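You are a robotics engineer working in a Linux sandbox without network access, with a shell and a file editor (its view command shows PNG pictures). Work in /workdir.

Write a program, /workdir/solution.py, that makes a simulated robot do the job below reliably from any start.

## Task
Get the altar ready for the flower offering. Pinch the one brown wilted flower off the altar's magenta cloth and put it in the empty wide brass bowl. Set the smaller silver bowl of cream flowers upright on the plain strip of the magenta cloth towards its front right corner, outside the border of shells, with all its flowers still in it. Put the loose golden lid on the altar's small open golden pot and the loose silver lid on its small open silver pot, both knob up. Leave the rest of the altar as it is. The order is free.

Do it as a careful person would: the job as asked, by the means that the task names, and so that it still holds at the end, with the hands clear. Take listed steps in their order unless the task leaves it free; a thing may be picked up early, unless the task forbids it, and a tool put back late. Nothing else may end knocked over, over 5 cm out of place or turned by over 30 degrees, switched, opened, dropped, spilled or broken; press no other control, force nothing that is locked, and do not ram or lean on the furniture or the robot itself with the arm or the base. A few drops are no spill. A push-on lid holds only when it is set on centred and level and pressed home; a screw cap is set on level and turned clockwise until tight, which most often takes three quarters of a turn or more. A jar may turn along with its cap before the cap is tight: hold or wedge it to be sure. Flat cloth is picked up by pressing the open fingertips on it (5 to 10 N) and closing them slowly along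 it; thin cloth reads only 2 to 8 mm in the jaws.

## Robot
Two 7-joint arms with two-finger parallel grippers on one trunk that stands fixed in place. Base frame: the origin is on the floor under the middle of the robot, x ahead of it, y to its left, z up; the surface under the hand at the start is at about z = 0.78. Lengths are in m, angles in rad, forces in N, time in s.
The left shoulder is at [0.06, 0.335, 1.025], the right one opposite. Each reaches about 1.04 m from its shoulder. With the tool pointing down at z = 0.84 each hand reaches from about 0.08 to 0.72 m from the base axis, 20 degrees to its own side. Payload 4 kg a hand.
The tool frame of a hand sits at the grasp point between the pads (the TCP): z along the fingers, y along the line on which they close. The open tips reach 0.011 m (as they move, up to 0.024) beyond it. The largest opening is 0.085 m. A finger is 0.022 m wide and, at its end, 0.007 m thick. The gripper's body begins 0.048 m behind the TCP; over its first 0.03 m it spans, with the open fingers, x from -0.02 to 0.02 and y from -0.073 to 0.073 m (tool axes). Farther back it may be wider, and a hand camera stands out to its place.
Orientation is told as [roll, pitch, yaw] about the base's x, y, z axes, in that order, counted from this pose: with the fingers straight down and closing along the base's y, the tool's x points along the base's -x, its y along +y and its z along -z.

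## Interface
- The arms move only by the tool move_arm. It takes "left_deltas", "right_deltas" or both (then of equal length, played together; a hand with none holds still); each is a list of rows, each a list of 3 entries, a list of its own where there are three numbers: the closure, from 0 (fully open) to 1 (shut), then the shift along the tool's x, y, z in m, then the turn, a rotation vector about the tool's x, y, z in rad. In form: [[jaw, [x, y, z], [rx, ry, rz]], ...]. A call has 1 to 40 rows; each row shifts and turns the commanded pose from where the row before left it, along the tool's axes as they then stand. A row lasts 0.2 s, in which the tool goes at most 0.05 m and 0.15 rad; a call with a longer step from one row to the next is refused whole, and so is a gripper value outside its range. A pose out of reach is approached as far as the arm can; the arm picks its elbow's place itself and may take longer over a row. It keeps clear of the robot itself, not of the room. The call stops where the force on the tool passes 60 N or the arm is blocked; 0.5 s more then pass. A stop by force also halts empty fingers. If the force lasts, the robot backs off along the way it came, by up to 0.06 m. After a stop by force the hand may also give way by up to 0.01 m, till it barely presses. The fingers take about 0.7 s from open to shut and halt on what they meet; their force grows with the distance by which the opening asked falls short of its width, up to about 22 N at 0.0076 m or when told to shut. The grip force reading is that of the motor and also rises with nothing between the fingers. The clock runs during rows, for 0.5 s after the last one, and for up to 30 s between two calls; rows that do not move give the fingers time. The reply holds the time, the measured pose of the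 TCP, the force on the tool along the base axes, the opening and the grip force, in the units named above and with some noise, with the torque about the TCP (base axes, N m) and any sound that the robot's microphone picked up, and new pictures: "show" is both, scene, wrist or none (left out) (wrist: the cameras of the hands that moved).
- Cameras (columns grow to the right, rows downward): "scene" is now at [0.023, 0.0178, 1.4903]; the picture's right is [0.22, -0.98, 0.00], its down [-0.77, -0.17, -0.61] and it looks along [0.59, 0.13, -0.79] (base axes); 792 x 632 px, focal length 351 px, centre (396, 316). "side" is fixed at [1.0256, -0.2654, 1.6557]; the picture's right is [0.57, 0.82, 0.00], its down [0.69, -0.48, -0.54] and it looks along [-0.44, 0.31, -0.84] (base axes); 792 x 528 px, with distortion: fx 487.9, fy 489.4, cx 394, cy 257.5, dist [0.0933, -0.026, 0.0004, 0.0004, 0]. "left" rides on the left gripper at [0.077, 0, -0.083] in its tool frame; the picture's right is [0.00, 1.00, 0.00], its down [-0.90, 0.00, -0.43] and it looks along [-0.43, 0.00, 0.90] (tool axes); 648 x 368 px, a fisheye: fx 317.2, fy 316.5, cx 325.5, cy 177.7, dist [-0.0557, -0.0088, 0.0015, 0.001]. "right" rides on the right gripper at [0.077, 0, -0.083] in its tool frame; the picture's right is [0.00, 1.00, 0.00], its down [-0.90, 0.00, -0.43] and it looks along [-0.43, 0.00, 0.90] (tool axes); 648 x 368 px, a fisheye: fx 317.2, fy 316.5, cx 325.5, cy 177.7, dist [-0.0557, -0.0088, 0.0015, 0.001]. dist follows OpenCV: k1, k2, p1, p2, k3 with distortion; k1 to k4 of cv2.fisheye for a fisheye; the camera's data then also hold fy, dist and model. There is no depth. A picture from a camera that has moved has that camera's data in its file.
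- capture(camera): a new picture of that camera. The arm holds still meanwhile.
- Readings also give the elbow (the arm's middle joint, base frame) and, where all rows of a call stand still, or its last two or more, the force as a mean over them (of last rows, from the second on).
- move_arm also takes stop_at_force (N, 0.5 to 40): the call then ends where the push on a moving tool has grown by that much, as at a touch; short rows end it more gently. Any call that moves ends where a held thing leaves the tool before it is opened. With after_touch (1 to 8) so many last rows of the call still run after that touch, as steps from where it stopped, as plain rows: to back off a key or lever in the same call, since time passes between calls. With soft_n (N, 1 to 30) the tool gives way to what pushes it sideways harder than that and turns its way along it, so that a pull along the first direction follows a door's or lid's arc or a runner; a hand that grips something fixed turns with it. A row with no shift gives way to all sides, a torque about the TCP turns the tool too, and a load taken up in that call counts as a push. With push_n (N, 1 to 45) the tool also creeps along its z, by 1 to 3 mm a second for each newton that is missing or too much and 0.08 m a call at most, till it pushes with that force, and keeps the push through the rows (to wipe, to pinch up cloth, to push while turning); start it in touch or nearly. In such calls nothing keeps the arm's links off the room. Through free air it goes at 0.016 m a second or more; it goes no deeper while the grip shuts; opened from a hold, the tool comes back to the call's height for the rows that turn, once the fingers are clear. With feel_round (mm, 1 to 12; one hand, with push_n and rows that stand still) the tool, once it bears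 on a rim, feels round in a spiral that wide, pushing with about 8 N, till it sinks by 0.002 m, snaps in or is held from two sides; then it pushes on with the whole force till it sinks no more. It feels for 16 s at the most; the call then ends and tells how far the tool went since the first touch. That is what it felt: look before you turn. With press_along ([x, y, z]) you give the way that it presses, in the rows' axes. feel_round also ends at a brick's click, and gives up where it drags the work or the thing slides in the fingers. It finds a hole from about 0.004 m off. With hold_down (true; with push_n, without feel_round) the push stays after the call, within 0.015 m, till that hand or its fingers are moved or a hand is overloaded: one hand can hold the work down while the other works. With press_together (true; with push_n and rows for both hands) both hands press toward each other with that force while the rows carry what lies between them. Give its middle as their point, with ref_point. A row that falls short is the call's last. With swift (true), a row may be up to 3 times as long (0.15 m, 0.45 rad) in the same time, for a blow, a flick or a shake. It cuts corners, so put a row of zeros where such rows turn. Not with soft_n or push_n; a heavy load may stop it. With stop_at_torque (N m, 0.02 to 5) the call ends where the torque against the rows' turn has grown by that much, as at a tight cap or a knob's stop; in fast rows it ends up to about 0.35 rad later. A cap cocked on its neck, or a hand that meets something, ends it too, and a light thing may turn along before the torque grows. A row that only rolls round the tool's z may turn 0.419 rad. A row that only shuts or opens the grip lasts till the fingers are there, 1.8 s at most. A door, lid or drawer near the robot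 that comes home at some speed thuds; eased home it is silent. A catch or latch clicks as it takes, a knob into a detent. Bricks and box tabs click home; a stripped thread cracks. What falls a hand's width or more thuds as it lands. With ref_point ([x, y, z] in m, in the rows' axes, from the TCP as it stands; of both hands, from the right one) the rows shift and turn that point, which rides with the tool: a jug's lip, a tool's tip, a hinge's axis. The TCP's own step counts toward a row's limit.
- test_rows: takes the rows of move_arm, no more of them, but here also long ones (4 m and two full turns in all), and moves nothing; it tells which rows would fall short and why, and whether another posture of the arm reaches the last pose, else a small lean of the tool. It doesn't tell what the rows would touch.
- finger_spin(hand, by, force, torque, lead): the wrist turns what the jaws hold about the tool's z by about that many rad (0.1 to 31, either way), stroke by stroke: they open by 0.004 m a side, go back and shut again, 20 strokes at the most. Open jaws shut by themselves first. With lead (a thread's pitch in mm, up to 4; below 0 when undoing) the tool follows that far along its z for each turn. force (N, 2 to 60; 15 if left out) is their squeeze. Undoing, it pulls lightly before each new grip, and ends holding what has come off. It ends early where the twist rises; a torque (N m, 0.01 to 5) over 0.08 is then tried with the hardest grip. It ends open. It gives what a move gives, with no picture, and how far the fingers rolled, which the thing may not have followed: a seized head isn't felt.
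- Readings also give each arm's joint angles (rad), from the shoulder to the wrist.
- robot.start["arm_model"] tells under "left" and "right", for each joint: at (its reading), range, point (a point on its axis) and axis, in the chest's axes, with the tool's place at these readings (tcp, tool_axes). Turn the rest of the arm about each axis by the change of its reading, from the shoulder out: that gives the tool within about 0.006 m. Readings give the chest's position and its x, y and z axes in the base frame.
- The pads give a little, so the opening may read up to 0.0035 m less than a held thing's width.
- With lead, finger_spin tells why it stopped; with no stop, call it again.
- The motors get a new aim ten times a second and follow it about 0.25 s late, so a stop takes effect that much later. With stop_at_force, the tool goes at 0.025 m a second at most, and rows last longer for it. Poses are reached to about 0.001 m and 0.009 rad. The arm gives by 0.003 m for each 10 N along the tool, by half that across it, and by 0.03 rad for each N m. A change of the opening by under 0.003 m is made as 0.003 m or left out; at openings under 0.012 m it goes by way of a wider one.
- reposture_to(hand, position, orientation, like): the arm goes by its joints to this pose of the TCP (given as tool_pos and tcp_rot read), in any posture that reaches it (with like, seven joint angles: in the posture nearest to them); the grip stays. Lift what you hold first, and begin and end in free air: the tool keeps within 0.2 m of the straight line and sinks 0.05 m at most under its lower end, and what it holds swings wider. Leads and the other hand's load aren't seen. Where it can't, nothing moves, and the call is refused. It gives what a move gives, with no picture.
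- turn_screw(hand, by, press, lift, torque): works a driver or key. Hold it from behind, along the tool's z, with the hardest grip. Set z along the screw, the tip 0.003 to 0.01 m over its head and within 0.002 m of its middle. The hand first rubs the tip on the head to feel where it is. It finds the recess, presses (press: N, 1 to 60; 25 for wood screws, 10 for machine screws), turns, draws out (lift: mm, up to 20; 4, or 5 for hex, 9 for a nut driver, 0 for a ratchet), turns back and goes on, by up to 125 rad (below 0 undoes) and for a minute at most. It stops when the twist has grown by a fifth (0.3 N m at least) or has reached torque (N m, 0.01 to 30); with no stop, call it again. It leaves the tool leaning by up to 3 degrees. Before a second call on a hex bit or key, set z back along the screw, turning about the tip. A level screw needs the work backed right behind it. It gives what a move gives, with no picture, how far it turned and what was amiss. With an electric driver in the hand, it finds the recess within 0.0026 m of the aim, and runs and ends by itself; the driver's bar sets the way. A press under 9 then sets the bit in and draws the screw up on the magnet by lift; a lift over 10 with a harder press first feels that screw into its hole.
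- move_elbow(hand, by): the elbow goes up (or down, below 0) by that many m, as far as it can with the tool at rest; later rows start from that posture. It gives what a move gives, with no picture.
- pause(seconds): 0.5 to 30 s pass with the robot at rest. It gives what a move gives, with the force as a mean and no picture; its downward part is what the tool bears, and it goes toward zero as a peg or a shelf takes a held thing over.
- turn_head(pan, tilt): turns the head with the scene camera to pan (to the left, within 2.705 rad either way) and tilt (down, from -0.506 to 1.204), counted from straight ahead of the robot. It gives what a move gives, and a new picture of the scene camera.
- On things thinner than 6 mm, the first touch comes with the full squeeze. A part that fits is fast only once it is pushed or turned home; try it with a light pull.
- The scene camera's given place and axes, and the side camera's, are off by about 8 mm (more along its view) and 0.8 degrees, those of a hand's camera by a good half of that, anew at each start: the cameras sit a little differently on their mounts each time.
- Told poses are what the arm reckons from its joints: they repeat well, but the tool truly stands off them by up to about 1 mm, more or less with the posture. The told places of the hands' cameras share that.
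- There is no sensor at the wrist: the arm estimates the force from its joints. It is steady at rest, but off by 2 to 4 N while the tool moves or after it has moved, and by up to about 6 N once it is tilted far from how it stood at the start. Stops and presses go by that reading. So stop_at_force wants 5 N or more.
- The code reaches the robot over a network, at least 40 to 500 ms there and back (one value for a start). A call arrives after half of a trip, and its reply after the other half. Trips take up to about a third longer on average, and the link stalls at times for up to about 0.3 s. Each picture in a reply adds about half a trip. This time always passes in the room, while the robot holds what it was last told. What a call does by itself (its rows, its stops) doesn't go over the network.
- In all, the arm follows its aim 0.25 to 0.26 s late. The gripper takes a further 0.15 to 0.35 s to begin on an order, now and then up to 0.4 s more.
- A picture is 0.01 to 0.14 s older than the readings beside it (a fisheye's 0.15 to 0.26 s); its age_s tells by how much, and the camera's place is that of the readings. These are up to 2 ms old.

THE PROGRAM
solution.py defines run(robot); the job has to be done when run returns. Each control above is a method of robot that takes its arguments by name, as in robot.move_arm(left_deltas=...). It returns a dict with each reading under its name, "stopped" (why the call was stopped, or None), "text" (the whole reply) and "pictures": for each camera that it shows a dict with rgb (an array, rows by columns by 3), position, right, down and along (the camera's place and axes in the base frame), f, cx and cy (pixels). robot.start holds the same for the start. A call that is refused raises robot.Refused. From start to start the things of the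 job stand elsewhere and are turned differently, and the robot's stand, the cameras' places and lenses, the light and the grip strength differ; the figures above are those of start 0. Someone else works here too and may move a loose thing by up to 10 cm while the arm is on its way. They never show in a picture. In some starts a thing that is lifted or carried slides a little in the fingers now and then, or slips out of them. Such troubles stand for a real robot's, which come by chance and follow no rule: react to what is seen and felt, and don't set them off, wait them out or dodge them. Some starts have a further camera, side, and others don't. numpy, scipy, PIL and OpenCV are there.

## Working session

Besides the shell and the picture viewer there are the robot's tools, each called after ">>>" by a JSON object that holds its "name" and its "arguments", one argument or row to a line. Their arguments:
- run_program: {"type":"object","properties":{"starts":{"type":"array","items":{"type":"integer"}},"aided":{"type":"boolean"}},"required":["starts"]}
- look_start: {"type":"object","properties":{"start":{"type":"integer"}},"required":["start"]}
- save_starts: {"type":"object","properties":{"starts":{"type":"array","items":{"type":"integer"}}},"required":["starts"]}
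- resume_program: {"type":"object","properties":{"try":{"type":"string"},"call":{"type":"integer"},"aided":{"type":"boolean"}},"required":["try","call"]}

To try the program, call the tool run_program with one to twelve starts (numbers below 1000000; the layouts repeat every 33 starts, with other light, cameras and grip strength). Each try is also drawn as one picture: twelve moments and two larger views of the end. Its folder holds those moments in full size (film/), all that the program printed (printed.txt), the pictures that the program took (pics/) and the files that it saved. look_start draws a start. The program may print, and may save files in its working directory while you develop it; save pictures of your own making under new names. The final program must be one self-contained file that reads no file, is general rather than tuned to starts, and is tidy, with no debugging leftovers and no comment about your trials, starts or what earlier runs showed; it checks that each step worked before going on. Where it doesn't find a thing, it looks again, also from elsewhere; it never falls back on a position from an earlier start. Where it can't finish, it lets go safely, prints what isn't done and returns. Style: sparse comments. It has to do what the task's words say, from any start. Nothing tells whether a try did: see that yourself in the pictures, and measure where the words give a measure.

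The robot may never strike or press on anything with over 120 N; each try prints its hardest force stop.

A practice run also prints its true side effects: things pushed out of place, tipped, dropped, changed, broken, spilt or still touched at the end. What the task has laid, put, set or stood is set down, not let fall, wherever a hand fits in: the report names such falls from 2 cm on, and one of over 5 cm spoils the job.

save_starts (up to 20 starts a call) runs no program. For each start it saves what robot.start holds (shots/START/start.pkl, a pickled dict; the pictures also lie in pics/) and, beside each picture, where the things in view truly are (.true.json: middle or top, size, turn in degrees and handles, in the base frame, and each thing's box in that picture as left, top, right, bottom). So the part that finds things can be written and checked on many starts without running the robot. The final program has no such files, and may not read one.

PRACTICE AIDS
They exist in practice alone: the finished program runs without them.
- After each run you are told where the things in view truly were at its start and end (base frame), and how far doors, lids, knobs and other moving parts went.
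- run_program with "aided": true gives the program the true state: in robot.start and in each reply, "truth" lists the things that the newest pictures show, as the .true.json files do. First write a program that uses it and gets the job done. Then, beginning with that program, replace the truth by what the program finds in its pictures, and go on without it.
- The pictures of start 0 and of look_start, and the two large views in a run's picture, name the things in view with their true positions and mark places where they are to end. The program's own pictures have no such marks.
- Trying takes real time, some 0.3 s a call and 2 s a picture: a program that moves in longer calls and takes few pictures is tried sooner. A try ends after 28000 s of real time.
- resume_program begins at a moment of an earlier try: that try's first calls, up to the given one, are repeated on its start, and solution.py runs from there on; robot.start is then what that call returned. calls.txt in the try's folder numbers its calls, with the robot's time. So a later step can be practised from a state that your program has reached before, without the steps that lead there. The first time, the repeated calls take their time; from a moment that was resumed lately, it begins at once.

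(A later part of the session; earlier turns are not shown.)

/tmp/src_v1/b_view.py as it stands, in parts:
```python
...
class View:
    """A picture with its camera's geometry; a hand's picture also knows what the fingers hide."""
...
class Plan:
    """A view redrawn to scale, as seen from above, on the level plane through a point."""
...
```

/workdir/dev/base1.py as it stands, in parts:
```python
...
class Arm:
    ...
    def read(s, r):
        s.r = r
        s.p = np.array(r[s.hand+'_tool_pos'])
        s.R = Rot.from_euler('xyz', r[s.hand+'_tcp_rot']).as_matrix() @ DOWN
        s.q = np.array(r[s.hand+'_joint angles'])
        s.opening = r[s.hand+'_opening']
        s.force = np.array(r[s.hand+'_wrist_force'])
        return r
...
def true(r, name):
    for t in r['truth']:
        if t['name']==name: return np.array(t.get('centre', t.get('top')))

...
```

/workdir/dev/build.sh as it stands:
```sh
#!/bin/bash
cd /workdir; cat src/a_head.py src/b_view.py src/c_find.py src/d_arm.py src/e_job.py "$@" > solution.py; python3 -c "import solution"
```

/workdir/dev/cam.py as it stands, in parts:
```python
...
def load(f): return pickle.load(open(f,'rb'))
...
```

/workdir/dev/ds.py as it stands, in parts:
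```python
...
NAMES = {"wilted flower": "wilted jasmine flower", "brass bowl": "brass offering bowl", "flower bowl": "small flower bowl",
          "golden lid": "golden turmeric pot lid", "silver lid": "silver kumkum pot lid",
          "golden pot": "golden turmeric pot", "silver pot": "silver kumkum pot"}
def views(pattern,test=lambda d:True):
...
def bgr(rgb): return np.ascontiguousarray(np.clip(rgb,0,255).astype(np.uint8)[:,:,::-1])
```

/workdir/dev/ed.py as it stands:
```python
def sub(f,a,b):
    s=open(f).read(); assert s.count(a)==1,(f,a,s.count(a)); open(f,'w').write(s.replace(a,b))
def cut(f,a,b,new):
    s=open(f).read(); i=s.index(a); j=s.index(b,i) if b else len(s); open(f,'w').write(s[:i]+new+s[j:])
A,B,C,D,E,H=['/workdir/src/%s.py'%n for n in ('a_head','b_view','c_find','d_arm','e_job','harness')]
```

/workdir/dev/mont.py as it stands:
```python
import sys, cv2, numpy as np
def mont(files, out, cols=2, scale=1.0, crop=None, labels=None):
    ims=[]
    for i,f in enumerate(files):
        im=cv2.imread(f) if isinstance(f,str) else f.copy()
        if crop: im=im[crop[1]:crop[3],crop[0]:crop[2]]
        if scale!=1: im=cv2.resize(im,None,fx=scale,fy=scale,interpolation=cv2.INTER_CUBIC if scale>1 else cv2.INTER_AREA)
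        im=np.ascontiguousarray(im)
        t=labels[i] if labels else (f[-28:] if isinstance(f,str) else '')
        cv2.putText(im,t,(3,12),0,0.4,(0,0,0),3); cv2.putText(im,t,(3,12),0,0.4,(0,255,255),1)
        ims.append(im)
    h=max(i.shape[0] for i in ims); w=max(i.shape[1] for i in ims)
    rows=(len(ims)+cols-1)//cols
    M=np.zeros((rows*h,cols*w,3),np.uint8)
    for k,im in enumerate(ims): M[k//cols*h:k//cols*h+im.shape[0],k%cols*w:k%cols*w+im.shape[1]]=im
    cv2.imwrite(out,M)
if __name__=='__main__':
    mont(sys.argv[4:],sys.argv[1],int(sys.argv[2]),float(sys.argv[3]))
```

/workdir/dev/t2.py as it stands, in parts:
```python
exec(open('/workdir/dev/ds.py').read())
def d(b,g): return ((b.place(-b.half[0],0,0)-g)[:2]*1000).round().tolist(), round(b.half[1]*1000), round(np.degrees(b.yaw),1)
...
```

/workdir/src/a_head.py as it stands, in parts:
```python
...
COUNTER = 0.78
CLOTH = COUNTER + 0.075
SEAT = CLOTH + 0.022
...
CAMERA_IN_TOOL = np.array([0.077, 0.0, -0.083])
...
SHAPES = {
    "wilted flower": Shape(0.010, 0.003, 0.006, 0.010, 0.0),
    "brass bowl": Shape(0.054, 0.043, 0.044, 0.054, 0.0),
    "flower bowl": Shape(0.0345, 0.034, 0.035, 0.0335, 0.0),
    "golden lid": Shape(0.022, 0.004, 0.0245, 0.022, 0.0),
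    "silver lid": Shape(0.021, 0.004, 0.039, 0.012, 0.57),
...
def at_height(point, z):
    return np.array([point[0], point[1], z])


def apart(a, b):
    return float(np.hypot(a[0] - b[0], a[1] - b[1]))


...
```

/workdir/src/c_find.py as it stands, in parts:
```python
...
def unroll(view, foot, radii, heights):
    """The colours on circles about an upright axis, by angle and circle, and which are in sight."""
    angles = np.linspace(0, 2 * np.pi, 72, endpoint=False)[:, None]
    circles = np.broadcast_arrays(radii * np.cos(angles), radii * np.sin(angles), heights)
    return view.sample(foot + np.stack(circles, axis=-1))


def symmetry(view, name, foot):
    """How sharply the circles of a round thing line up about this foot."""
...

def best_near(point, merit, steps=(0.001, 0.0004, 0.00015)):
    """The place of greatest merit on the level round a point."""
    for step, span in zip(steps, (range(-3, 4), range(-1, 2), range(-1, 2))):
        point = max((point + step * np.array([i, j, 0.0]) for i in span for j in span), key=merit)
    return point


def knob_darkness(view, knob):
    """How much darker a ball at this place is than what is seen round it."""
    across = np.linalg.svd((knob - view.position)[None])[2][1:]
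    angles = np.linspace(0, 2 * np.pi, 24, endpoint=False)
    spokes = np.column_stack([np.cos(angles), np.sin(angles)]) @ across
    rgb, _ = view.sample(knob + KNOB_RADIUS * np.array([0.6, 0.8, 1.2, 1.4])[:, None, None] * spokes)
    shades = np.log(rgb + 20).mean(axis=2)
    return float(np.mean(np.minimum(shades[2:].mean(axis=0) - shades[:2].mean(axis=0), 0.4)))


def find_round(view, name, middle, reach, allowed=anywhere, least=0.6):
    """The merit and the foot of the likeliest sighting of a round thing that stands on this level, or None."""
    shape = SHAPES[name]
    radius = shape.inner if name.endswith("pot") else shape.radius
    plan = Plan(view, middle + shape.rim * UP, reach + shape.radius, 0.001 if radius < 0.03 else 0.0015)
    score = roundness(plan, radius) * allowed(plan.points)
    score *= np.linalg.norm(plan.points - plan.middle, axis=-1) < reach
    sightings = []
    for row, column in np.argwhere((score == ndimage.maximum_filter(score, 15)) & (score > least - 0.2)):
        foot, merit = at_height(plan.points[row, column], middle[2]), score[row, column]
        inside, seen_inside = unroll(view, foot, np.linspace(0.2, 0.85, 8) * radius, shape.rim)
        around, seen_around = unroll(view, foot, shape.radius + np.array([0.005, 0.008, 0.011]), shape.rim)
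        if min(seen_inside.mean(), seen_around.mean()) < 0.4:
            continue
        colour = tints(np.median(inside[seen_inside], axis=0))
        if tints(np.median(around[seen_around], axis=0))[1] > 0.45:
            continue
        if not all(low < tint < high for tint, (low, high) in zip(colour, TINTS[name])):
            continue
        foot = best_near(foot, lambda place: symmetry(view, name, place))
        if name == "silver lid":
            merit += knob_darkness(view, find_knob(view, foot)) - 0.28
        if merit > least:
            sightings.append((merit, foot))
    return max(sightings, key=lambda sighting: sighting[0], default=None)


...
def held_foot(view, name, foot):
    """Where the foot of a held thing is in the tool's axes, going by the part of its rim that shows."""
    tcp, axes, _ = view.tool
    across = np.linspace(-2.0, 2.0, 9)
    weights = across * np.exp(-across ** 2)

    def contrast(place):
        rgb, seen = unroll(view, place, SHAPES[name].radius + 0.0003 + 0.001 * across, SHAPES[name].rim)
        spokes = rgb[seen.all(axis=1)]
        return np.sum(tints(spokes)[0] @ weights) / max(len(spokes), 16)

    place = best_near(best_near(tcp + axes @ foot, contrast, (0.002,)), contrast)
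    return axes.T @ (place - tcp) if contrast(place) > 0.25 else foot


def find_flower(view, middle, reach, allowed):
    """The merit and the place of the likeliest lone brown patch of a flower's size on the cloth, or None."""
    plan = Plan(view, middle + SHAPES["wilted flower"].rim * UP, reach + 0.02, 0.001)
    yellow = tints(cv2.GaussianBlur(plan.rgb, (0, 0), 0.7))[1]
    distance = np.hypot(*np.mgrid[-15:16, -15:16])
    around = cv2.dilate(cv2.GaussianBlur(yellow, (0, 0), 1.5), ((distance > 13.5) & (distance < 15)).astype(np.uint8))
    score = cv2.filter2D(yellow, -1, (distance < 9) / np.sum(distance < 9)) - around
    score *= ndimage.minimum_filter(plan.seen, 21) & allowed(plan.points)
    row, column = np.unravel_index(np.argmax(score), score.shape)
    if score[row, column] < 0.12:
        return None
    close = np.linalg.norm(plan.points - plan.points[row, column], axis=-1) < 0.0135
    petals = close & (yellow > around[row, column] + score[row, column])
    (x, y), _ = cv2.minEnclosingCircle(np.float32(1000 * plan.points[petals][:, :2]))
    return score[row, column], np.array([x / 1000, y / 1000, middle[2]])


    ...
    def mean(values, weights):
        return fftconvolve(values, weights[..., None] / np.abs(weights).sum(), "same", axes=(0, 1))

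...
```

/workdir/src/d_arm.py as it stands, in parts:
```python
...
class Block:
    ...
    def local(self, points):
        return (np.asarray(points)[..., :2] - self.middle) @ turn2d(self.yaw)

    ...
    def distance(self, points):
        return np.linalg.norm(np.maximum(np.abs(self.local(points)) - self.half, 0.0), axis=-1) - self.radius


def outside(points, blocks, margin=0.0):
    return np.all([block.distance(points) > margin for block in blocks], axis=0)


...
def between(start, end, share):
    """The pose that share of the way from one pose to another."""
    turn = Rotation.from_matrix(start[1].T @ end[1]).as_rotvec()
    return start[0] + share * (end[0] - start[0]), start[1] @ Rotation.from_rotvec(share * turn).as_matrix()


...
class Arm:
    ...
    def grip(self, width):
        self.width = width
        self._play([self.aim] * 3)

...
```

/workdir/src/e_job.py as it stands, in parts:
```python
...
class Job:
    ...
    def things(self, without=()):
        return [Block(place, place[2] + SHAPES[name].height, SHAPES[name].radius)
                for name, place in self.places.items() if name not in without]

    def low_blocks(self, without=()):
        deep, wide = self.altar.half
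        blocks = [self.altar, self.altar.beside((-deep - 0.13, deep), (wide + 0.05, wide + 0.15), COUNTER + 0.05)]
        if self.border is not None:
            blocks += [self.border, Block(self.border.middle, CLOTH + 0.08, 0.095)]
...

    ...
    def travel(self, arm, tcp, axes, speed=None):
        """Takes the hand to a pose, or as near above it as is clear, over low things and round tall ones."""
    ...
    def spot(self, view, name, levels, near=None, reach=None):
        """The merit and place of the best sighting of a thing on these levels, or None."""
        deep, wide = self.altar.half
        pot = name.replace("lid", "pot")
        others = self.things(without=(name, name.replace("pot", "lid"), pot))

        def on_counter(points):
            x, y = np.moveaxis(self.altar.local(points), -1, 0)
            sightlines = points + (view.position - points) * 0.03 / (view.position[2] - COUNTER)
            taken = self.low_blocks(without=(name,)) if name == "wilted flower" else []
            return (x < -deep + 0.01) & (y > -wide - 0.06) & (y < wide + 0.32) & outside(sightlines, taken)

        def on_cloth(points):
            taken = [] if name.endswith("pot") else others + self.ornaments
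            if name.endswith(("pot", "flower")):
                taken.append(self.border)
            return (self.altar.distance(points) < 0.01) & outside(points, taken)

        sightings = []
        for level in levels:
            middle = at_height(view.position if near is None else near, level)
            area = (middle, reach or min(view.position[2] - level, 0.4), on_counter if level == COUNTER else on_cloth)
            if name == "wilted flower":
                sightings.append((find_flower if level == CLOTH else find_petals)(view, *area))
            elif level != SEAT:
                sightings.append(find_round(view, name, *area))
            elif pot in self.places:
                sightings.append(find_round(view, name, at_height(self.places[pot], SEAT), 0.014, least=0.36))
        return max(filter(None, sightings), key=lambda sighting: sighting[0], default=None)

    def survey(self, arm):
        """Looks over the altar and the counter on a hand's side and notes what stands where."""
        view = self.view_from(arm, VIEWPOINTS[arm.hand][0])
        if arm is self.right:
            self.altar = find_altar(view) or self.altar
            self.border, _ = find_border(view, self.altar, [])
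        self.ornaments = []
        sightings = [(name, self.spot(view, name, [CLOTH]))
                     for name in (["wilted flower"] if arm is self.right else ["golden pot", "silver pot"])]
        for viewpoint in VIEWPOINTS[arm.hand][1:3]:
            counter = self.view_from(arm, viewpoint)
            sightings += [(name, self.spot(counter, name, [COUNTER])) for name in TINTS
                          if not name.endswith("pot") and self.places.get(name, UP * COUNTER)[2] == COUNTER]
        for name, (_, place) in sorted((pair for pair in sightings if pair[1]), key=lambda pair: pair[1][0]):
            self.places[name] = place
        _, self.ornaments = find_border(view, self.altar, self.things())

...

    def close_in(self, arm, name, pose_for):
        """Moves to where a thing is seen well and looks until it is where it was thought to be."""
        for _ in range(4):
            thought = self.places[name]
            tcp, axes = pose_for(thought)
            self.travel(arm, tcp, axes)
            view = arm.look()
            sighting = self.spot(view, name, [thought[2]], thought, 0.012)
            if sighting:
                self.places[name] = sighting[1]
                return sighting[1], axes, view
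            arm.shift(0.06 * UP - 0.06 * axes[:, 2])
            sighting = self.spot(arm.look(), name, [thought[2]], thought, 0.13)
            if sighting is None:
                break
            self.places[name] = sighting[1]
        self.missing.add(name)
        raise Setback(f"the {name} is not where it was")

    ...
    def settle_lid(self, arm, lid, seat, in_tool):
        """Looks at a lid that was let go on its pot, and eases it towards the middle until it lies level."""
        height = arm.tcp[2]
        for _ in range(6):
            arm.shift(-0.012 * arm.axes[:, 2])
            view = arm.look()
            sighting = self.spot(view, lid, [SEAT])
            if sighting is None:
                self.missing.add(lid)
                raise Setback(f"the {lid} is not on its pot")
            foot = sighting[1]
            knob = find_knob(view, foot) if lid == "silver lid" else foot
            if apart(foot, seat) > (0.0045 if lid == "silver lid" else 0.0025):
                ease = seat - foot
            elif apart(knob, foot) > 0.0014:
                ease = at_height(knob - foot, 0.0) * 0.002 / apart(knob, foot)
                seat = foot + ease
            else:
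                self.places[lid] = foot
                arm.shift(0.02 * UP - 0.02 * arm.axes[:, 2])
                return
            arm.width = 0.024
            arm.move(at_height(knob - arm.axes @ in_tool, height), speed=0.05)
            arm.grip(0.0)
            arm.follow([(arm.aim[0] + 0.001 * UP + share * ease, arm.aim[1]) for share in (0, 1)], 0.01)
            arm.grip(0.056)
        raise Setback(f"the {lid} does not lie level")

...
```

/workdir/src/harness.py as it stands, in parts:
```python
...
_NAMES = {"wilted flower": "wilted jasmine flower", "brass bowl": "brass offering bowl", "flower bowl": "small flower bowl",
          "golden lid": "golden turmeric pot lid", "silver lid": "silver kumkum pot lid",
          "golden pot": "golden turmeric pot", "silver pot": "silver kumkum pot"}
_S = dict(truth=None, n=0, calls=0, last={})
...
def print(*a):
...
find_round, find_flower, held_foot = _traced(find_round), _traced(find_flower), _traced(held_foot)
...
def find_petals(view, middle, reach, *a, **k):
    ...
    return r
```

```bash
cd /workdir && grep -n "does not lie" runs/023_start17/log.txt; awk '/H golden/{f=1} f{print; n++} n>125{exit}' runs/023_start17/log.txt | sed 's/ q \[[^]]*\]//;s/ turmeric//' | grep -v "rest<\|VIEW" | cut -c1-170 | head -90
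```

```text
290:PRINT the golden lid does not lie level
     H golden lid [-4.9 -0.  39.4] [-5.  -0.2 39.4]
189 293.2 follow<travel<cover l 5 [0.7684, 0.1498, 0.9317] w 0.0072 g 41.2 F [-0.7, -1.3, -1.4] 
      T golden pot lid [0.774, 0.148, 0.905] 0 [0.892, 0.917]
191 295.4 follow<move<set_down l 3 [0.7689, 0.1504, 0.9321] w 0.0072 g 40.8 F [-0.5, -1.2, -0.6] 
      T golden pot lid [0.775, 0.148, 0.905] 0 [0.893, 0.917]
192 296.4 feel<set_down<cover l 2 [0.769, 0.1502, 0.924] w 0.0072 g 41.1 F [-0.6, -1.6, 0.2] 
      T golden pot lid [0.775, 0.148, 0.897] 0 [0.885, 0.909]
193 298.8 feel<set_down<cover l 9 [0.7692, 0.1502, 0.9165] w 0.0072 g 40.6 F [-0.9, -1.0, 1.3] 
      T golden pot lid [0.775, 0.148, 0.889] 0 [0.877, 0.902]
      T golden pot [0.775, 0.148, 0.867] 0 [0.854, 0.881]
194 300.5 grip<release<cover l 3 [0.7691, 0.1501, 0.9161] w 0.0564 g 0.1 F [-0.8, -1.2, -0.1] 
      T golden pot lid [0.775, 0.149, 0.89] 0 [0.877, 0.902]
      T golden pot [0.775, 0.149, 0.868] 0 [0.854, 0.881]
195 301.7 follow<move<shift l 3 [0.7651, 0.1511, 0.9276] w 0.0564 g 0.1 F [-0.3, -1.2, -0.8] 
     S golden lid 0.53 [0.7767 0.1523 0.877 ] err [1.7 3.3]
198 304.2 follow<move<settle_lid l 4 [0.7713, 0.1536, 0.9158] w 0.0244 g 0.1 F [-0.6, -0.3, 2.1] 
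199 306.0 grip<settle_lid<cover l 3 [0.7713, 0.1534, 0.9158] w 0.0072 g 40.9 F [-0.6, -0.8, 2.1] 
      T golden pot lid [0.776, 0.152, 0.89] 1 [0.877, 0.902]
200 307.6 follow<settle_lid<cover l 5 [0.7699, 0.149, 0.9169] w 0.0072 g 40.7 F [0.5, -0.7, 0.8] 
      T golden pot lid [0.774, 0.148, 0.89] 1 [0.878, 0.903]
      T golden pot [0.776, 0.149, 0.868] 0 [0.855, 0.881]
201 309.4 grip<settle_lid<cover l 3 [0.7699, 0.1491, 0.9167] w 0.056 g 0.0 F [0.2, -0.6, 0.8] 
      T golden pot lid [0.775, 0.147, 0.89] 0 [0.877, 0.902]
      T golden pot [0.775, 0.149, 0.868] 0 [0.854, 0.881]
202 310.5 follow<move<shift l 3 [0.7664, 0.15, 0.929] w 0.056 g 0.0 F [0.4, -1.9, -0.9] 
     S golden lid 0.59 [0.7727 0.1467 0.877 ] err [-2.3 -0.3]
205 313.1 follow<move<settle_lid l 4 [0.7663, 0.1488, 0.9156] w 0.024 g 0.0 F [0.4, -0.5, 0.9] 
206 314.6 grip<settle_lid<cover l 3 [0.7663, 0.1488, 0.9156] w 0.0072 g 40.7 F [0.3, -0.2, 1.1] 
207 316.2 follow<settle_lid<cover l 5 [0.7697, 0.1499, 0.9165] w 0.0072 g 40.4 F [0.4, -0.3, 0.0] 
      T golden pot lid [0.778, 0.148, 0.891] 0 [0.878, 0.903]
      T golden pot [0.775, 0.149, 0.868] 0 [0.855, 0.881]
208 318.1 grip<settle_lid<cover l 3 [0.7695, 0.1499, 0.9167] w 0.056 g 0.1 F [0.5, -0.2, -0.5] 
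      T golden pot lid [0.777, 0.149, 0.89] 0 [0.877, 0.902]
      T golden pot [0.776, 0.149, 0.868] 0 [0.855, 0.881]
209 319.3 follow<move<shift l 3 [0.7654, 0.151, 0.9284] w 0.056 g 0.0 F [0.4, 0.0, -1.2] 
     S golden lid 0.53 [0.7787 0.1519 0.877 ] err [1.7 2.9]
212 321.9 follow<move<settle_lid l 4 [0.7739, 0.1535, 0.916] w 0.024 g 0.0 F [0.9, 0.2, 1.2] 
213 323.4 grip<settle_lid<cover l 3 [0.7739, 0.1533, 0.916] w 0.0072 g 41.2 F [0.7, 0.3, 1.4] 
      T golden pot lid [0.778, 0.152, 0.89] 1 [0.877, 0.902]
      T golden pot [0.776, 0.149, 0.868] 0 [0.854, 0.881]
214 325.0 follow<settle_lid<cover l 5 [0.7705, 0.1501, 0.9175] w 0.0072 g 40.4 F [0.7, -0.1, -1.1] 
      T golden pot lid [0.774, 0.149, 0.891] 1 [0.879, 0.903]
      T golden pot [0.776, 0.15, 0.868] 0 [0.855, 0.881]
215 326.9 grip<settle_lid<cover l 3 [0.7704, 0.1502, 0.9174] w 0.0568 g 0.1 F [0.8, 0.0, -0.8] 
      T golden pot lid [0.775, 0.149, 0.89] 0 [0.878, 0.902]
      T golden pot [0.776, 0.149, 0.868] 0 [0.855, 0.881]
216 328.1 follow<move<shift l 3 [0.7665, 0.1505, 0.9291] w 0.0568 g 0.0 F [-1.4, -2.2, -0.8] 
     S golden lid 0.54 [0.7817 0.1529 0.877 ] err [6.7 3.9]
219 330.6 follow<move<settle_lid l 4 [0.7757, 0.1545, 0.9166] w 0.0236 g 0.1 F [-2.0, -2.7, 0.8] 
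220 332.4 grip<settle_lid<cover l 3 [0.7756, 0.1544, 0.9169] w 0.0076 g 41.0 F [-1.8, -2.4, 1.3] 
      T golden pot lid [0.776, 0.154, 0.889] 0 [0.877, 0.902]
      T golden pot [0.776, 0.151, 0.867] 0 [0.854, 0.88]
221 334.4 follow<settle_lid<cover l 7 [0.7696, 0.1503, 0.917] w 0.0076 g 40.7 F [0.0, -1.0, -0.1] 
      T golden pot lid [0.77, 0.15, 0.89] 0 [0.877, 0.902]
      T golden pot [0.773, 0.15, 0.868] 0 [0.854, 0.881]
222 336.3 grip<settle_lid<cover l 3 [0.7696, 0.1503, 0.9169] w 0.0564 g 0.1 F [0.0, -1.1, -0.1] 
      T golden pot lid [0.77, 0.15, 0.889] 0 [0.877, 0.902]
      T golden pot [0.774, 0.15, 0.868] 0 [0.854, 0.881]
      T silver kumkum pot lid [0.851, 0.171, 0.896] 0 [0.876, 0.916]
223 337.6 follow<move<shift l 3 [0.7661, 0.1507, 0.929] w 0.0564 g 0.1 F [0.2, -1.5, 0.0] 
     S golden lid 0.68 [0.7707 0.1499 0.877 ] err [ 0.7 -0.1]
226 340.3 follow<move<settle_lid l 4 [0.7648, 0.1522, 0.9161] w 0.0244 g 0.2 F [0.1, 0.3, -1.0] 
227 342.0 grip<settle_lid<cover l 3 [0.7648, 0.1522, 0.9158] w 0.0076 g 40.8 F [-0.3, 0.8, -0.4] 
      T golden pot lid [0.77, 0.15, 0.89] 0 [0.878, 0.902]
      T golden pot [0.774, 0.15, 0.868] 0 [0.855, 0.881]
228 343.6 follow<settle_lid<cover l 5 [0.769, 0.1502, 0.9164] w 0.0076 g 40.7 F [-0.5, 0.8, -1.2] 
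      T golden pot lid [0.775, 0.148, 0.891] 0 [0.878, 0.903]
      T silver kumkum pot lid [0.851, 0.171, 0.896] 0 [0.877, 0.916]
229 345.4 grip<settle_lid<cover l 3 [0.769, 0.1502, 0.9166] w 0.0564 g 0.0 F [-0.4, 0.9, -1.1] 
      T golden pot lid [0.774, 0.149, 0.89] 0 [0.878, 0.902]
230 346.5 follow<move<shift l 3 [0.7663, 0.1514, 0.9282] w 0.0564 g 0.1 F [-0.1, -1.2, -2.9] 
     S golden lid 0.56 [0.7807 0.1539 0.877 ] err [6.7 4.9]
233 349.1 follow<move<settle_lid l 4 [0.775, 0.1554, 0.9159] w 0.0244 g 0.0 F [-0.4, -1.8, 0.2] 
234 350.9 grip<settle_lid<cover l 3 [0.775, 0.1555, 0.9164] w 0.0076 g 41.3 F [0.3, -1.8, 1.7] 
      T golden pot lid [0.776, 0.155, 0.889] 0 [0.877, 0.901]
      T golden pot [0.775, 0.152, 0.867] 0 [0.854, 0.88]
235 352.9 follow<settle_lid<cover l 7 [0.7695, 0.1496, 0.9174] w 0.0076 g 40.9 F [0.7, 0.7, -0.2] 
      T golden pot lid [0.771, 0.149, 0.89] 0 [0.878, 0.902]
      T golden pot [0.774, 0.151, 0.868] 0 [0.854, 0.881]
236 355.0 grip<settle_lid<cover l 3 [0.7695, 0.1496, 0.9172] w 0.056 g 0.1 F [1.0, 0.2, 0.1] 
      T golden pot lid [0.772, 0.151, 0.89] 0 [0.877, 0.902]
      T golden pot [0.774, 0.153, 0.868] 0 [0.854, 0.881]
PRINT the golden lid does not lie level
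238 357.6 grip<let_go<attempt l 3 [0.7695, 0.1496, 0.9172] w 0.0712 g 0.0 F [0.8, 0.5, 0.1] 
239 359.2 follow<move<shift l 5 [0.7607, 0.1521, 0.9769] w 0.0712 g 0.0 F [-0.8, 0.2, -1.3] 
240 360.7 follow<travel<close_in l 3 [0.7564, 0.1542, 0.9609] w 0.05 g 0.1 F [1.2, -0.5, 1.3] 
     S golden lid 0.66 [0.7719 0.1511 0.8774] err [-0.1  0.1]
243 363.0 follow<move<cover l 3 [0.7668, 0.1523, 0.9605] w 0.024 g 0.1 F [-0.7, 1.0, 0.5] 
244 365.8 feel<cover<attempt l 11 [0.7663, 0.1534, 0.9165] w 0.024 g 0.1 F [-1.2, -2.4, 0.1] 
245 367.5 grip<cover<attempt l 3 [0.7663, 0.1521, 0.9166] w 0.0076 g 41.2 F [-1.5, -1.8, -0.1] 
```

```bash
cd /workdir && grep -B22 -A22 "grip missed" runs/023_start14/log.txt | sed 's/ q \[[^]]*\]//;s/ turmeric//' | cut -c1-170
```

```text
      T silver kumkum pot lid [0.847, 0.196, 0.912] 0 [0.893, 0.932]
      T silver kumkum pot lid [0.848, 0.196, 0.912] 0 [0.893, 0.932]
183 342.6 follow<move<set_down l 3 [0.84, 0.1986, 0.9426] w 0.0075 g 43.6 F [-0.1, -0.4, -1.9] 
      T silver kumkum pot lid [0.848, 0.196, 0.913] 0 [0.893, 0.932]
184 343.8 feel<set_down<cover l 2 [0.8399, 0.1976, 0.9356] w 0.0075 g 43.8 F [-0.1, -1.2, -3.3] 
      T silver kumkum pot lid [0.847, 0.195, 0.906] 0 [0.886, 0.925]
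185 346.3 feel<set_down<cover l 9 [0.8405, 0.1981, 0.9272] w 0.0075 g 43.8 F [-0.9, -1.7, -2.1] 
      T silver kumkum pot lid [0.848, 0.195, 0.897] 0 [0.878, 0.917]
186 348.6 grip<release<cover l 3 [0.8405, 0.1982, 0.9278] w 0.056 g 0.1 F [-1.6, -1.4, -2.3] 
      T silver kumkum pot lid [0.848, 0.196, 0.896] 0 [0.877, 0.916]
187 349.9 follow<move<shift l 3 [0.8364, 0.199, 0.9388] w 0.056 g 0.1 F [-0.4, -0.7, -2.9] 
   VIEW 44 left settle_lid<cover<attempt
     S silver lid 1.06 [0.8468 0.1977 0.877 ] err [-1.2  1.7]
190 353.1 follow<move<shift l 4 [0.829, 0.2005, 0.9772] w 0.056 g 0.1 F [1.6, -0.9, -3.4] 
191 357.1 follow<travel<close_in l 15 [0.3613, 0.0242, 0.8637] w 0.0499 g 0.1 F [-0.8, -1.4, -2.2] 
192 359.1 mind_elbow<travel<close_in l 0 [0.362, 0.025, 0.864] w 0.0499 g 0.0 F [0.1, -1.8, -0.6] left hand out of reach, approached as far as the arm can: row 1
   VIEW 45 left close_in<cover<attempt
     S golden lid 0.95 [0.3763 0.012  0.78  ] err [0.3 1. ]
195 362.0 follow<move<cover l 3 [0.3714, 0.0161, 0.864] w 0.0241 g 0.1 F [-0.2, -1.2, -1.4] 
196 364.9 feel<cover<attempt l 11 [0.3716, 0.0166, 0.8198] w 0.0241 g 0.1 F [0.1, -1.1, 0.2] 
      T golden pot lid [0.411, 0.052, 0.792] 0 [0.78, 0.804]
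197 366.8 grip<cover<attempt l 3 [0.3715, 0.0166, 0.8199] w 0.0 g 34.4 F [0.1, -1.0, 0.2] 
PRINT the grip missed the golden lid's knob
199 369.7 grip<let_go<attempt l 3 [0.3715, 0.0166, 0.8199] w 0.0148 g 0.1 F [0.1, -1.0, 0.3] 
200 371.4 follow<move<shift l 5 [0.3657, 0.0223, 0.8791] w 0.0148 g 0.1 F [-0.2, -1.3, -1.7] 
201 372.9 follow<travel<close_in l 3 [0.3628, 0.0253, 0.8623] w 0.0499 g 0.1 F [1.4, -2.5, -1.4] 
   VIEW 46 left close_in<cover<attempt
     S golden lid None
204 376.8 follow<move<shift l 8 [0.3508, 0.0384, 0.9809] w 0.0499 g 0.1 F [-0.9, -2.0, -2.1] 
   VIEW 47 left close_in<cover<attempt
     S golden lid 0.94 [0.4113 0.053  0.78  ] err [0.3 1. ]
207 380.6 follow<travel<close_in l 6 [0.3959, 0.0658, 0.8626] w 0.0499 g 0.1 F [1.0, -1.8, -0.3] 
   VIEW 48 left close_in<cover<attempt
     S golden lid 0.95 [0.4106 0.0532 0.78  ] err [-0.4  1.2]
210 383.4 follow<move<cover l 3 [0.406, 0.0566, 0.8626] w 0.0241 g 0.2 F [0.5, -1.2, -1.7] 
211 386.4 feel<cover<attempt l 11 [0.4062, 0.0564, 0.8202] w 0.0241 g 0.1 F [0.1, -0.6, -1.4] 
212 388.3 grip<cover<attempt l 3 [0.4062, 0.0565, 0.8204] w 0.0075 g 43.7 F [0.0, -0.7, -1.2] 
      T golden pot lid [0.41, 0.052, 0.792] 0 [0.78, 0.804]
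213 393.6 follow<travel<close_in l 22 [0.706, 0.2362, 0.9363] w 0.0075 g 43.3 F [0.7, -3.3, -2.4] 
      T golden pot lid [0.712, 0.234, 0.908] 0 [0.896, 0.92]
      T golden pot lid [0.712, 0.234, 0.909] 0 [0.896, 0.921]
   VIEW 49 left close_in<cover<attempt
     S golden pot 0.95 [0.7609 0.2268 0.855 ] err [-1.1  0.8]
     H golden lid [-6.6 -0.  40.2] [-6.5  0.4 40.3]
216 397.1 follow<travel<cover l 5 [0.7559, 0.2285, 0.9332] w 0.0075 g 44.1 F [-0.3, -2.4, -2.2] 
```

```bash
cd /workdir && cat > /tmp/a.py <<'E'
exec(open('/workdir/dev/ds.py').read())
ims=[];labs=[];keep=[]
for v in views('01[0-9]_start* 02[0-3]_start*', lambda d:d.get('hand')=='left' and ('settle_lid' in d['where'] or 'cover' in d['where'])):
    l,p=v.true.get('golden lid'),v.true.get('golden pot')
    if not l or not p or apart(l['centre'],p['centre'])>.015 or v.tool[2]<.04: continue
    keep.append((v.tag,v.d))
    seat=at_height(p['centre'],SEAT)
    r=find_round(v,'golden lid',seat,.014,least=.36)
    pl=Plan(v,at_height(l['centre'],SEAT+.004),.04,.00033)
    im=bgr(pl.rgb); 
    cv2.drawMarker(im,(pl.half,pl.half),(0,255,0),0,8)
    if r:
        e=(r[1]-pl.middle)[:2]/pl.step
        cv2.drawMarker(im,(int(pl.half-e[1]),int(pl.half-e[0])),(255,0,0),1,8)
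    cv2.putText(im,"%.2f e%.1f t%d z%.3f"%(r[0] if r else 0,apart(r[1],l['centre'])*1000 if r else -1,l['tilt'],l['centre'][2]),(2,236),0,.5,(0,255,0))
    ims.append(im);labs.append(v.tag)
pickle.dump(keep,open('/tmp/gold.pkl','wb'))
print(len(ims))
mont(ims,'/tmp/m.png',8,1,labels=labs)
E
python3 /tmp/a.py
```

```text
55
```

View /tmp/m.png

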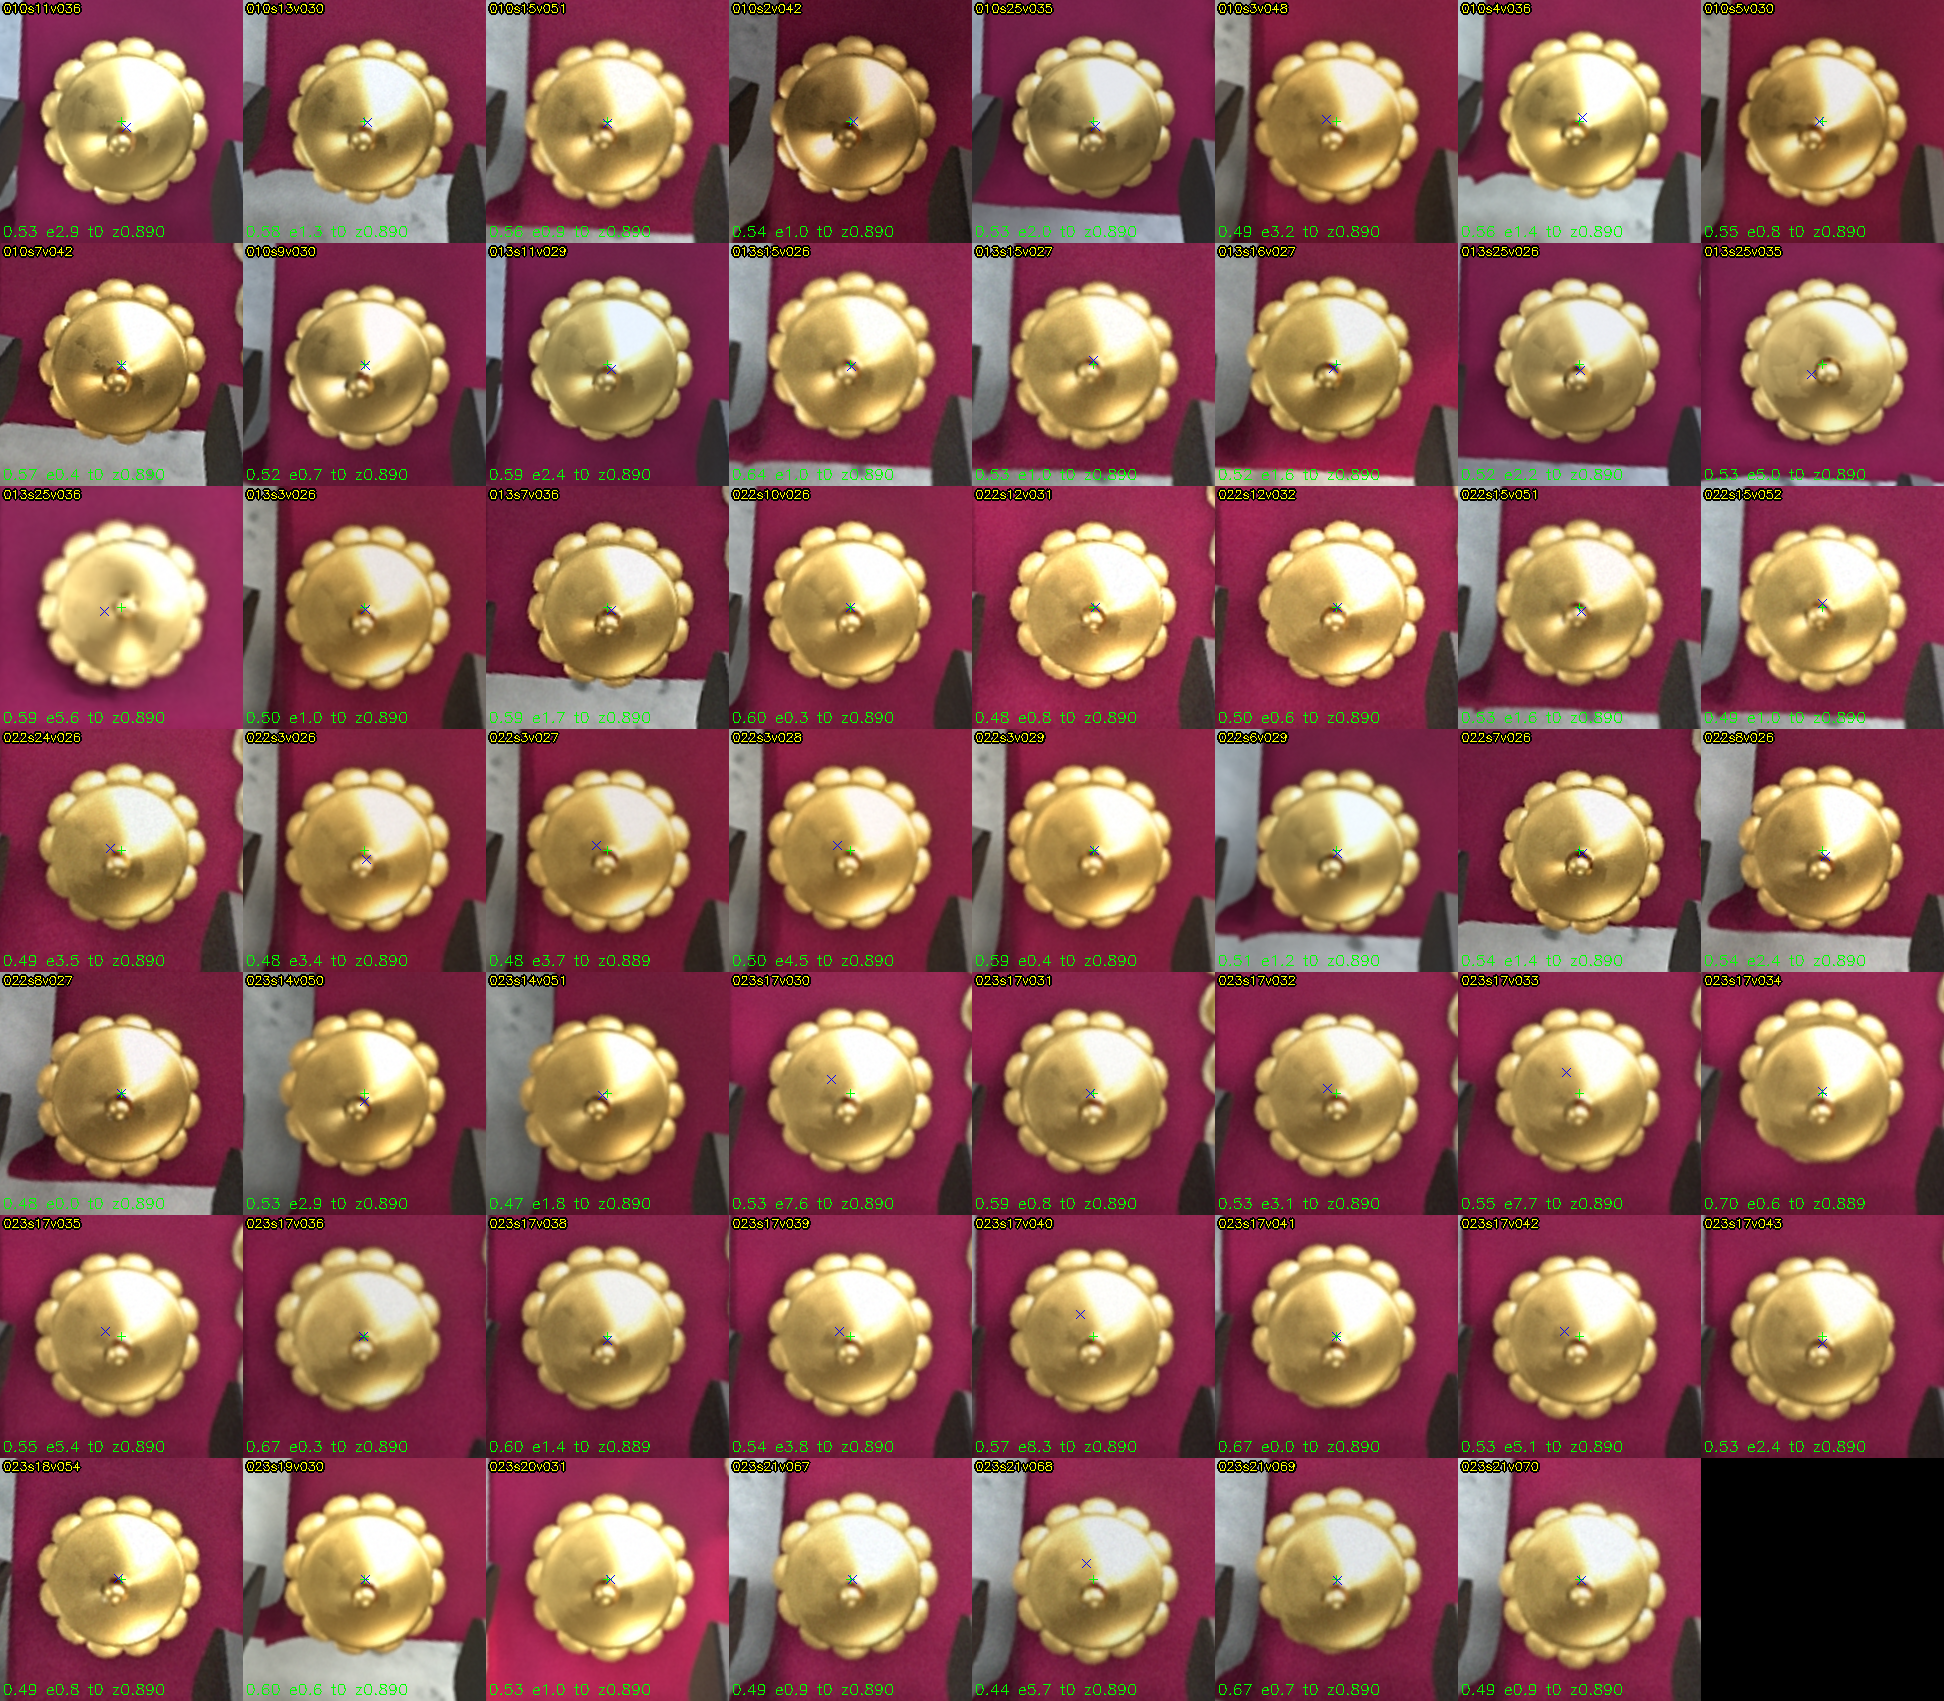

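```bash
cd /workdir && cat > /tmp/a.py <<'E'
exec(open('/workdir/dev/ds.py').read())
keep=pickle.load(open('/tmp/gold.pkl','rb'))
for R,w,c in ((.022,.001,.1),(.0223,.001,.1),(.0226,.001,.1),(.0223,.0013,.1),(.0223,.001,.05)):
    E=[];M=[];G=[]
    for tag,d in keep:
        v=View(d['picture'],d['mount'],d['tool']); T={t['name']:t for t in d['truth']}
        l,p=T[NAMES['golden lid']],T[NAMES['golden pot']]
        def darkness(place):
            rgb, _ = unroll(v, place, R + np.array([-w, 0.0, w]), .004)
            shades = np.log(rgb + 20).mean(axis=2)
            return np.mean(np.clip(shades[:, ::2] - shades[:, 1:2], 0, c))
        seat=at_height(p['centre'],SEAT)+[.0014,-.0013,0]
        grid=[seat+.001*np.array([i,j,0]) for i in range(-8,9) for j in range(-8,9)]
        sc=np.array([darkness(g) for g in grid])
        r=best_near(grid[np.argmax(sc)],darkness)
        E.append(apart(r,l['centre'])*1000);M.append(darkness(r)); G.append(max(s for s,g in zip(sc,grid) if apart(g,r)>.003)/sc.max())
    print(R,w,c,'err',np.round(np.percentile(E,[50,90,100]),1),'merit',np.round(np.percentile(M,[0,5,50]),3),'ratio',np.round(np.percentile(G,[50,90,97,100]),2))
E
python3 /tmp/a.py
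```

```text
0.022 0.001 0.1 err [0.9 1.5 1.9] merit [0.049 0.055 0.068] ratio [0.63 0.71 0.75 0.8 ]
0.0223 0.001 0.1 err [0.9 1.3 2. ] merit [0.054 0.056 0.071] ratio [0.62 0.7  0.75 0.75]
0.0226 0.001 0.1 err [0.9 1.3 2.6] merit [0.046 0.054 0.063] ratio [0.67 0.76 0.82 0.84]
0.0223 0.0013 0.1 err [0.9 1.4 2. ] merit [0.057 0.059 0.073] ratio [0.63 0.72 0.76 0.78]
0.0223 0.001 0.05 err [0.9 1.5 1.8] merit [0.031 0.033 0.038] ratio [0.69 0.76 0.81 0.86]
```

```bash
cd /workdir && cat > /tmp/e.py <<'E'
exec(open('/workdir/dev/ed.py').read())
cut(C,'def best_near','def knob_darkness','''def seam_darkness(view, name, foot):
    """How plainly a thin dark line runs round the rim of a thing with this foot."""
    rgb, _ = unroll(view, foot, SHAPES[name].radius + np.array([-0.0007, 0.0003, 0.0013]), SHAPES[name].rim)
    shades = np.log(rgb + 20).mean(axis=2)
    return np.mean(np.clip(shades[:, ::2] - shades[:, 1:2], 0.0, 0.1))


def best_near(point, merit, millimetres=3):
    """The place of greatest merit on the level round a point."""
    for step, count in ((0.001, millimetres), (0.0004, 1), (0.00015, 1)):
        span = step * np.arange(-count, count + 1)
        point = max((point + [x, y, 0.0] for x in span for y in span), key=merit)
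    return point


''')
sub(C,'''        foot = best_near(foot, lambda place: symmetry(view, name, place))
''','''        if name == "golden lid" and foot[2] == SEAT:
            foot = best_near(foot, partial(seam_darkness, view, name), 10)
        else:
            foot = best_near(foot, partial(symmetry, view, name))
''')
sub(C,'best_near(best_near(tcp + axes @ foot, contrast, (0.002,)), contrast)','best_near(tcp + axes @ foot, contrast, 8)')
sub(C,"lone brown patch of a flower's size on the cloth, or None","lone brown patch of a flower's size on this level, or None")
sub(C,'if score[row, column] < 0.12:','if score[row, column] < (0.12 if middle[2] == CLOTH else 0.07):')
cut(E,'        def on_counter(points):','    def survey','''        leftmost = 0.1 if name == "wilted flower" else wide + 0.32

        def on_counter(points):
            x, y = np.moveaxis(self.altar.local(points), -1, 0)
            free = (x < -deep + 0.01) & (y > -wide - 0.06) & (y < leftmost)
            sightlines = (view.position - points) / (view.position[2] - COUNTER)
            for block in self.low_blocks(without=(name,)) if name == "wilted flower" else []:
                free &= block.distance(points + sightlines * (block.top - COUNTER)) > 0
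            return free

        def on_cloth(points):
            taken = [] if name.endswith("pot") else others + self.ornaments
            if name.endswith(("pot", "flower")):
                taken.append(self.border)
            inside = (self.altar.distance(points) < 0.01) & (self.altar.local(points)[..., 1] < leftmost)
            return inside & outside(points, taken)

        sightings = []
        for level in levels:
            middle = at_height(view.position if near is None else near, level)
            area = (middle, reach or min(view.position[2] - level, 0.4), on_counter if level == COUNTER else on_cloth)
            if name == "wilted flower":
                sightings += [find_flower(view, *area), level == COUNTER and find_petals(view, *area)]
            elif level != SEAT:
                sightings.append(find_round(view, name, *area))
            elif pot in self.places:
                sightings.append(find_round(view, name, at_height(self.places[pot], SEAT), 0.014, least=0.36))
        return max(filter(None, sightings), key=lambda sighting: sighting[0], default=None)

''')
sub(E,'''        others = self.things(without=(name, name.replace("pot", "lid"), pot))

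''','''        others = self.things(without=(name, name.replace("pot", "lid"), pot))
''')
sub(E,'''    def close_in(self, arm, name, pose_for):''','''    def stand_off(self, name, tcp, axes):
        """Draws a place of the TCP back until the altar does not hide a thing at its foot from the camera."""
        place = self.places[name]
        gap = max(self.altar.distance(place) - SHAPES[name].radius, 0.0)
        overhang = self.altar.local(tcp + axes @ CAMERA_IN_TOOL)[0] + self.altar.half[0]
        excess = max(overhang + 0.02 - gap, 0.0) if place[2] + SHAPES[name].rim < COUNTER + 0.02 else 0.0
        return self.altar.place(*self.altar.local(tcp) - [excess, 0.0], tcp[2])

    def close_in(self, arm, name, pose_for):''')
sub(E,'''            tcp, axes = pose_for(thought)
            self.travel(arm, tcp, axes)''','''            tcp, axes = pose_for(thought)
            self.travel(arm, self.stand_off(name, tcp, axes), axes)''')
sub(E,'''            foot = sighting[1]
            knob =''','''            foot = self.places[lid] = sighting[1]
            knob =''')
sub(E,'''                self.places[lid] = foot
''','')
sub(E,'else 0.0025):','else 0.003):')
E
python3 /tmp/e.py; python3 - <<'E'
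import re
s=open('/workdir/src/drop.py').read()
print(s)
E
dev/build.sh src/harness.py; grep -n "not in the brass" -B6 runs/023_start18/log.txt | cut -c1-120; head -c 600 runs/023_start18/calls.txt
```

```text
# ===== emulated drops (development only) =====
_PENDING = ["wilted flower"]
_play0 = Arm._play
_rng = np.random.default_rng()
def _play_drop(self, poses, **options):
    if self.load and self.load.name in _PENDING and len(poses) > 10 and not options:
        _PENDING.remove(self.load.name)
        k = int(_rng.integers(2, min(len(poses) - 6, 34)))
        rows = []
        for i, (tcp, axes) in enumerate(poses[:k + 4]):
            rows.append([float(1 - (self.width if i < k else min(self.opening + 0.03, .085)) / FULL_OPENING), (self.aim[1].T @ (tcp - self.aim[0])).tolist(), Rotation.from_matrix(self.aim[1].T @ axes).as_rotvec().tolist()])
            self.aim = (tcp, axes)
        self._note(self.robot.move_arm(**{f"{self.hand}_deltas": rows}))
        print("(emulated drop)", self.load.name, np.round(poses[k + 1][0], 3))
        self.grip(self.width)
        self.halted = True
        return False
    return _play0(self, poses, **options)
Arm._play = _play_drop

63-   VIEW 10 right close_in<clear_flower<attempt
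64-     S brass bowl 0.99 [ 0.4431 -0.1484  0.78  ] err [-0.9 -0.4]
65-66 115.3 follow<travel<close_in r 6 [0.4221, -0.1582, 0.8645] w 0.0197 g 0.1 F [1.5, -0.7, 1.0] q [-2.4, -0.4, -2.6, 
66-   VIEW 11 right close_in<clear_flower<attempt
67-     S brass bowl 0.99 [ 0.4426 -0.1488  0.78  ] err [-1.4 -0.8]
68-     P 0.028 None
69:PRINT the wilted flower is not in the brass bowl
1 6.1 s move_arm
2 12.1 s move_arm
3 13.4 s turn_head
4 13.8 s capture
5 17.3 s move_arm
6 19.9 s move_arm
7 22.2 s move_elbow
8 23.4 s pause
9 23.6 s capture
10 27.4 s move_arm
11 28.6 s pause
12 28.8 s capture
13 30.9 s move_arm
14 32.1 s pause
15 32.4 s capture
16 36.0 s move_arm
17 37.2 s pause
18 37.4 s capture
19 43.0 s move_arm
20 44.8 s move_elbow
21 46.1 s pause
22 46.4 s capture
23 50.2 s move_arm
24 51.5 s pause
25 51.8 s capture
26 55.5 s move_arm
27 56.7 s pause
28 56.9 s capture
29 62.1 s move_arm
30 63.3 s pause
31 63.6 s capture
32 65.1 s move_arm
33 67.0 s move_arm
34 70.5 s m
```

```bash
cd /workdir && cat > src/drop.py <<'E'


# ===== emulated drops (development only) =====
_PENDING = ["wilted flower"]
_play0 = Arm._play
_rng = np.random.default_rng()
def _play_drop(self, poses, **options):
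    if self.load and self.load.name in _PENDING and len(poses) > 10 and not options:
        _PENDING.remove(self.load.name)
        want = _rng.uniform(0.004, 0.05)
        gaps = [float(_S["job"].altar.distance(t + a @ self.load.foot)) for t, a in poses]
        k = next(i for i, g in enumerate(gaps) if g > want)
        _play0(self, poses[:k] + [between(poses[k - 1], poses[k], (want - gaps[k - 1]) / (gaps[k] - gaps[k - 1]))])
        width = self.width
        self.grip(self.opening + 0.015)
        print("(emulated drop)", self.load.name, np.round(self.tcp, 3), round(want, 3))
        self.grip(width)
        self.halted = True
        return False
    return _play0(self, poses, **options)
Arm._play = _play_drop
E
dev/build.sh src/harness.py src/drop.py
```

```text
(no output)
```

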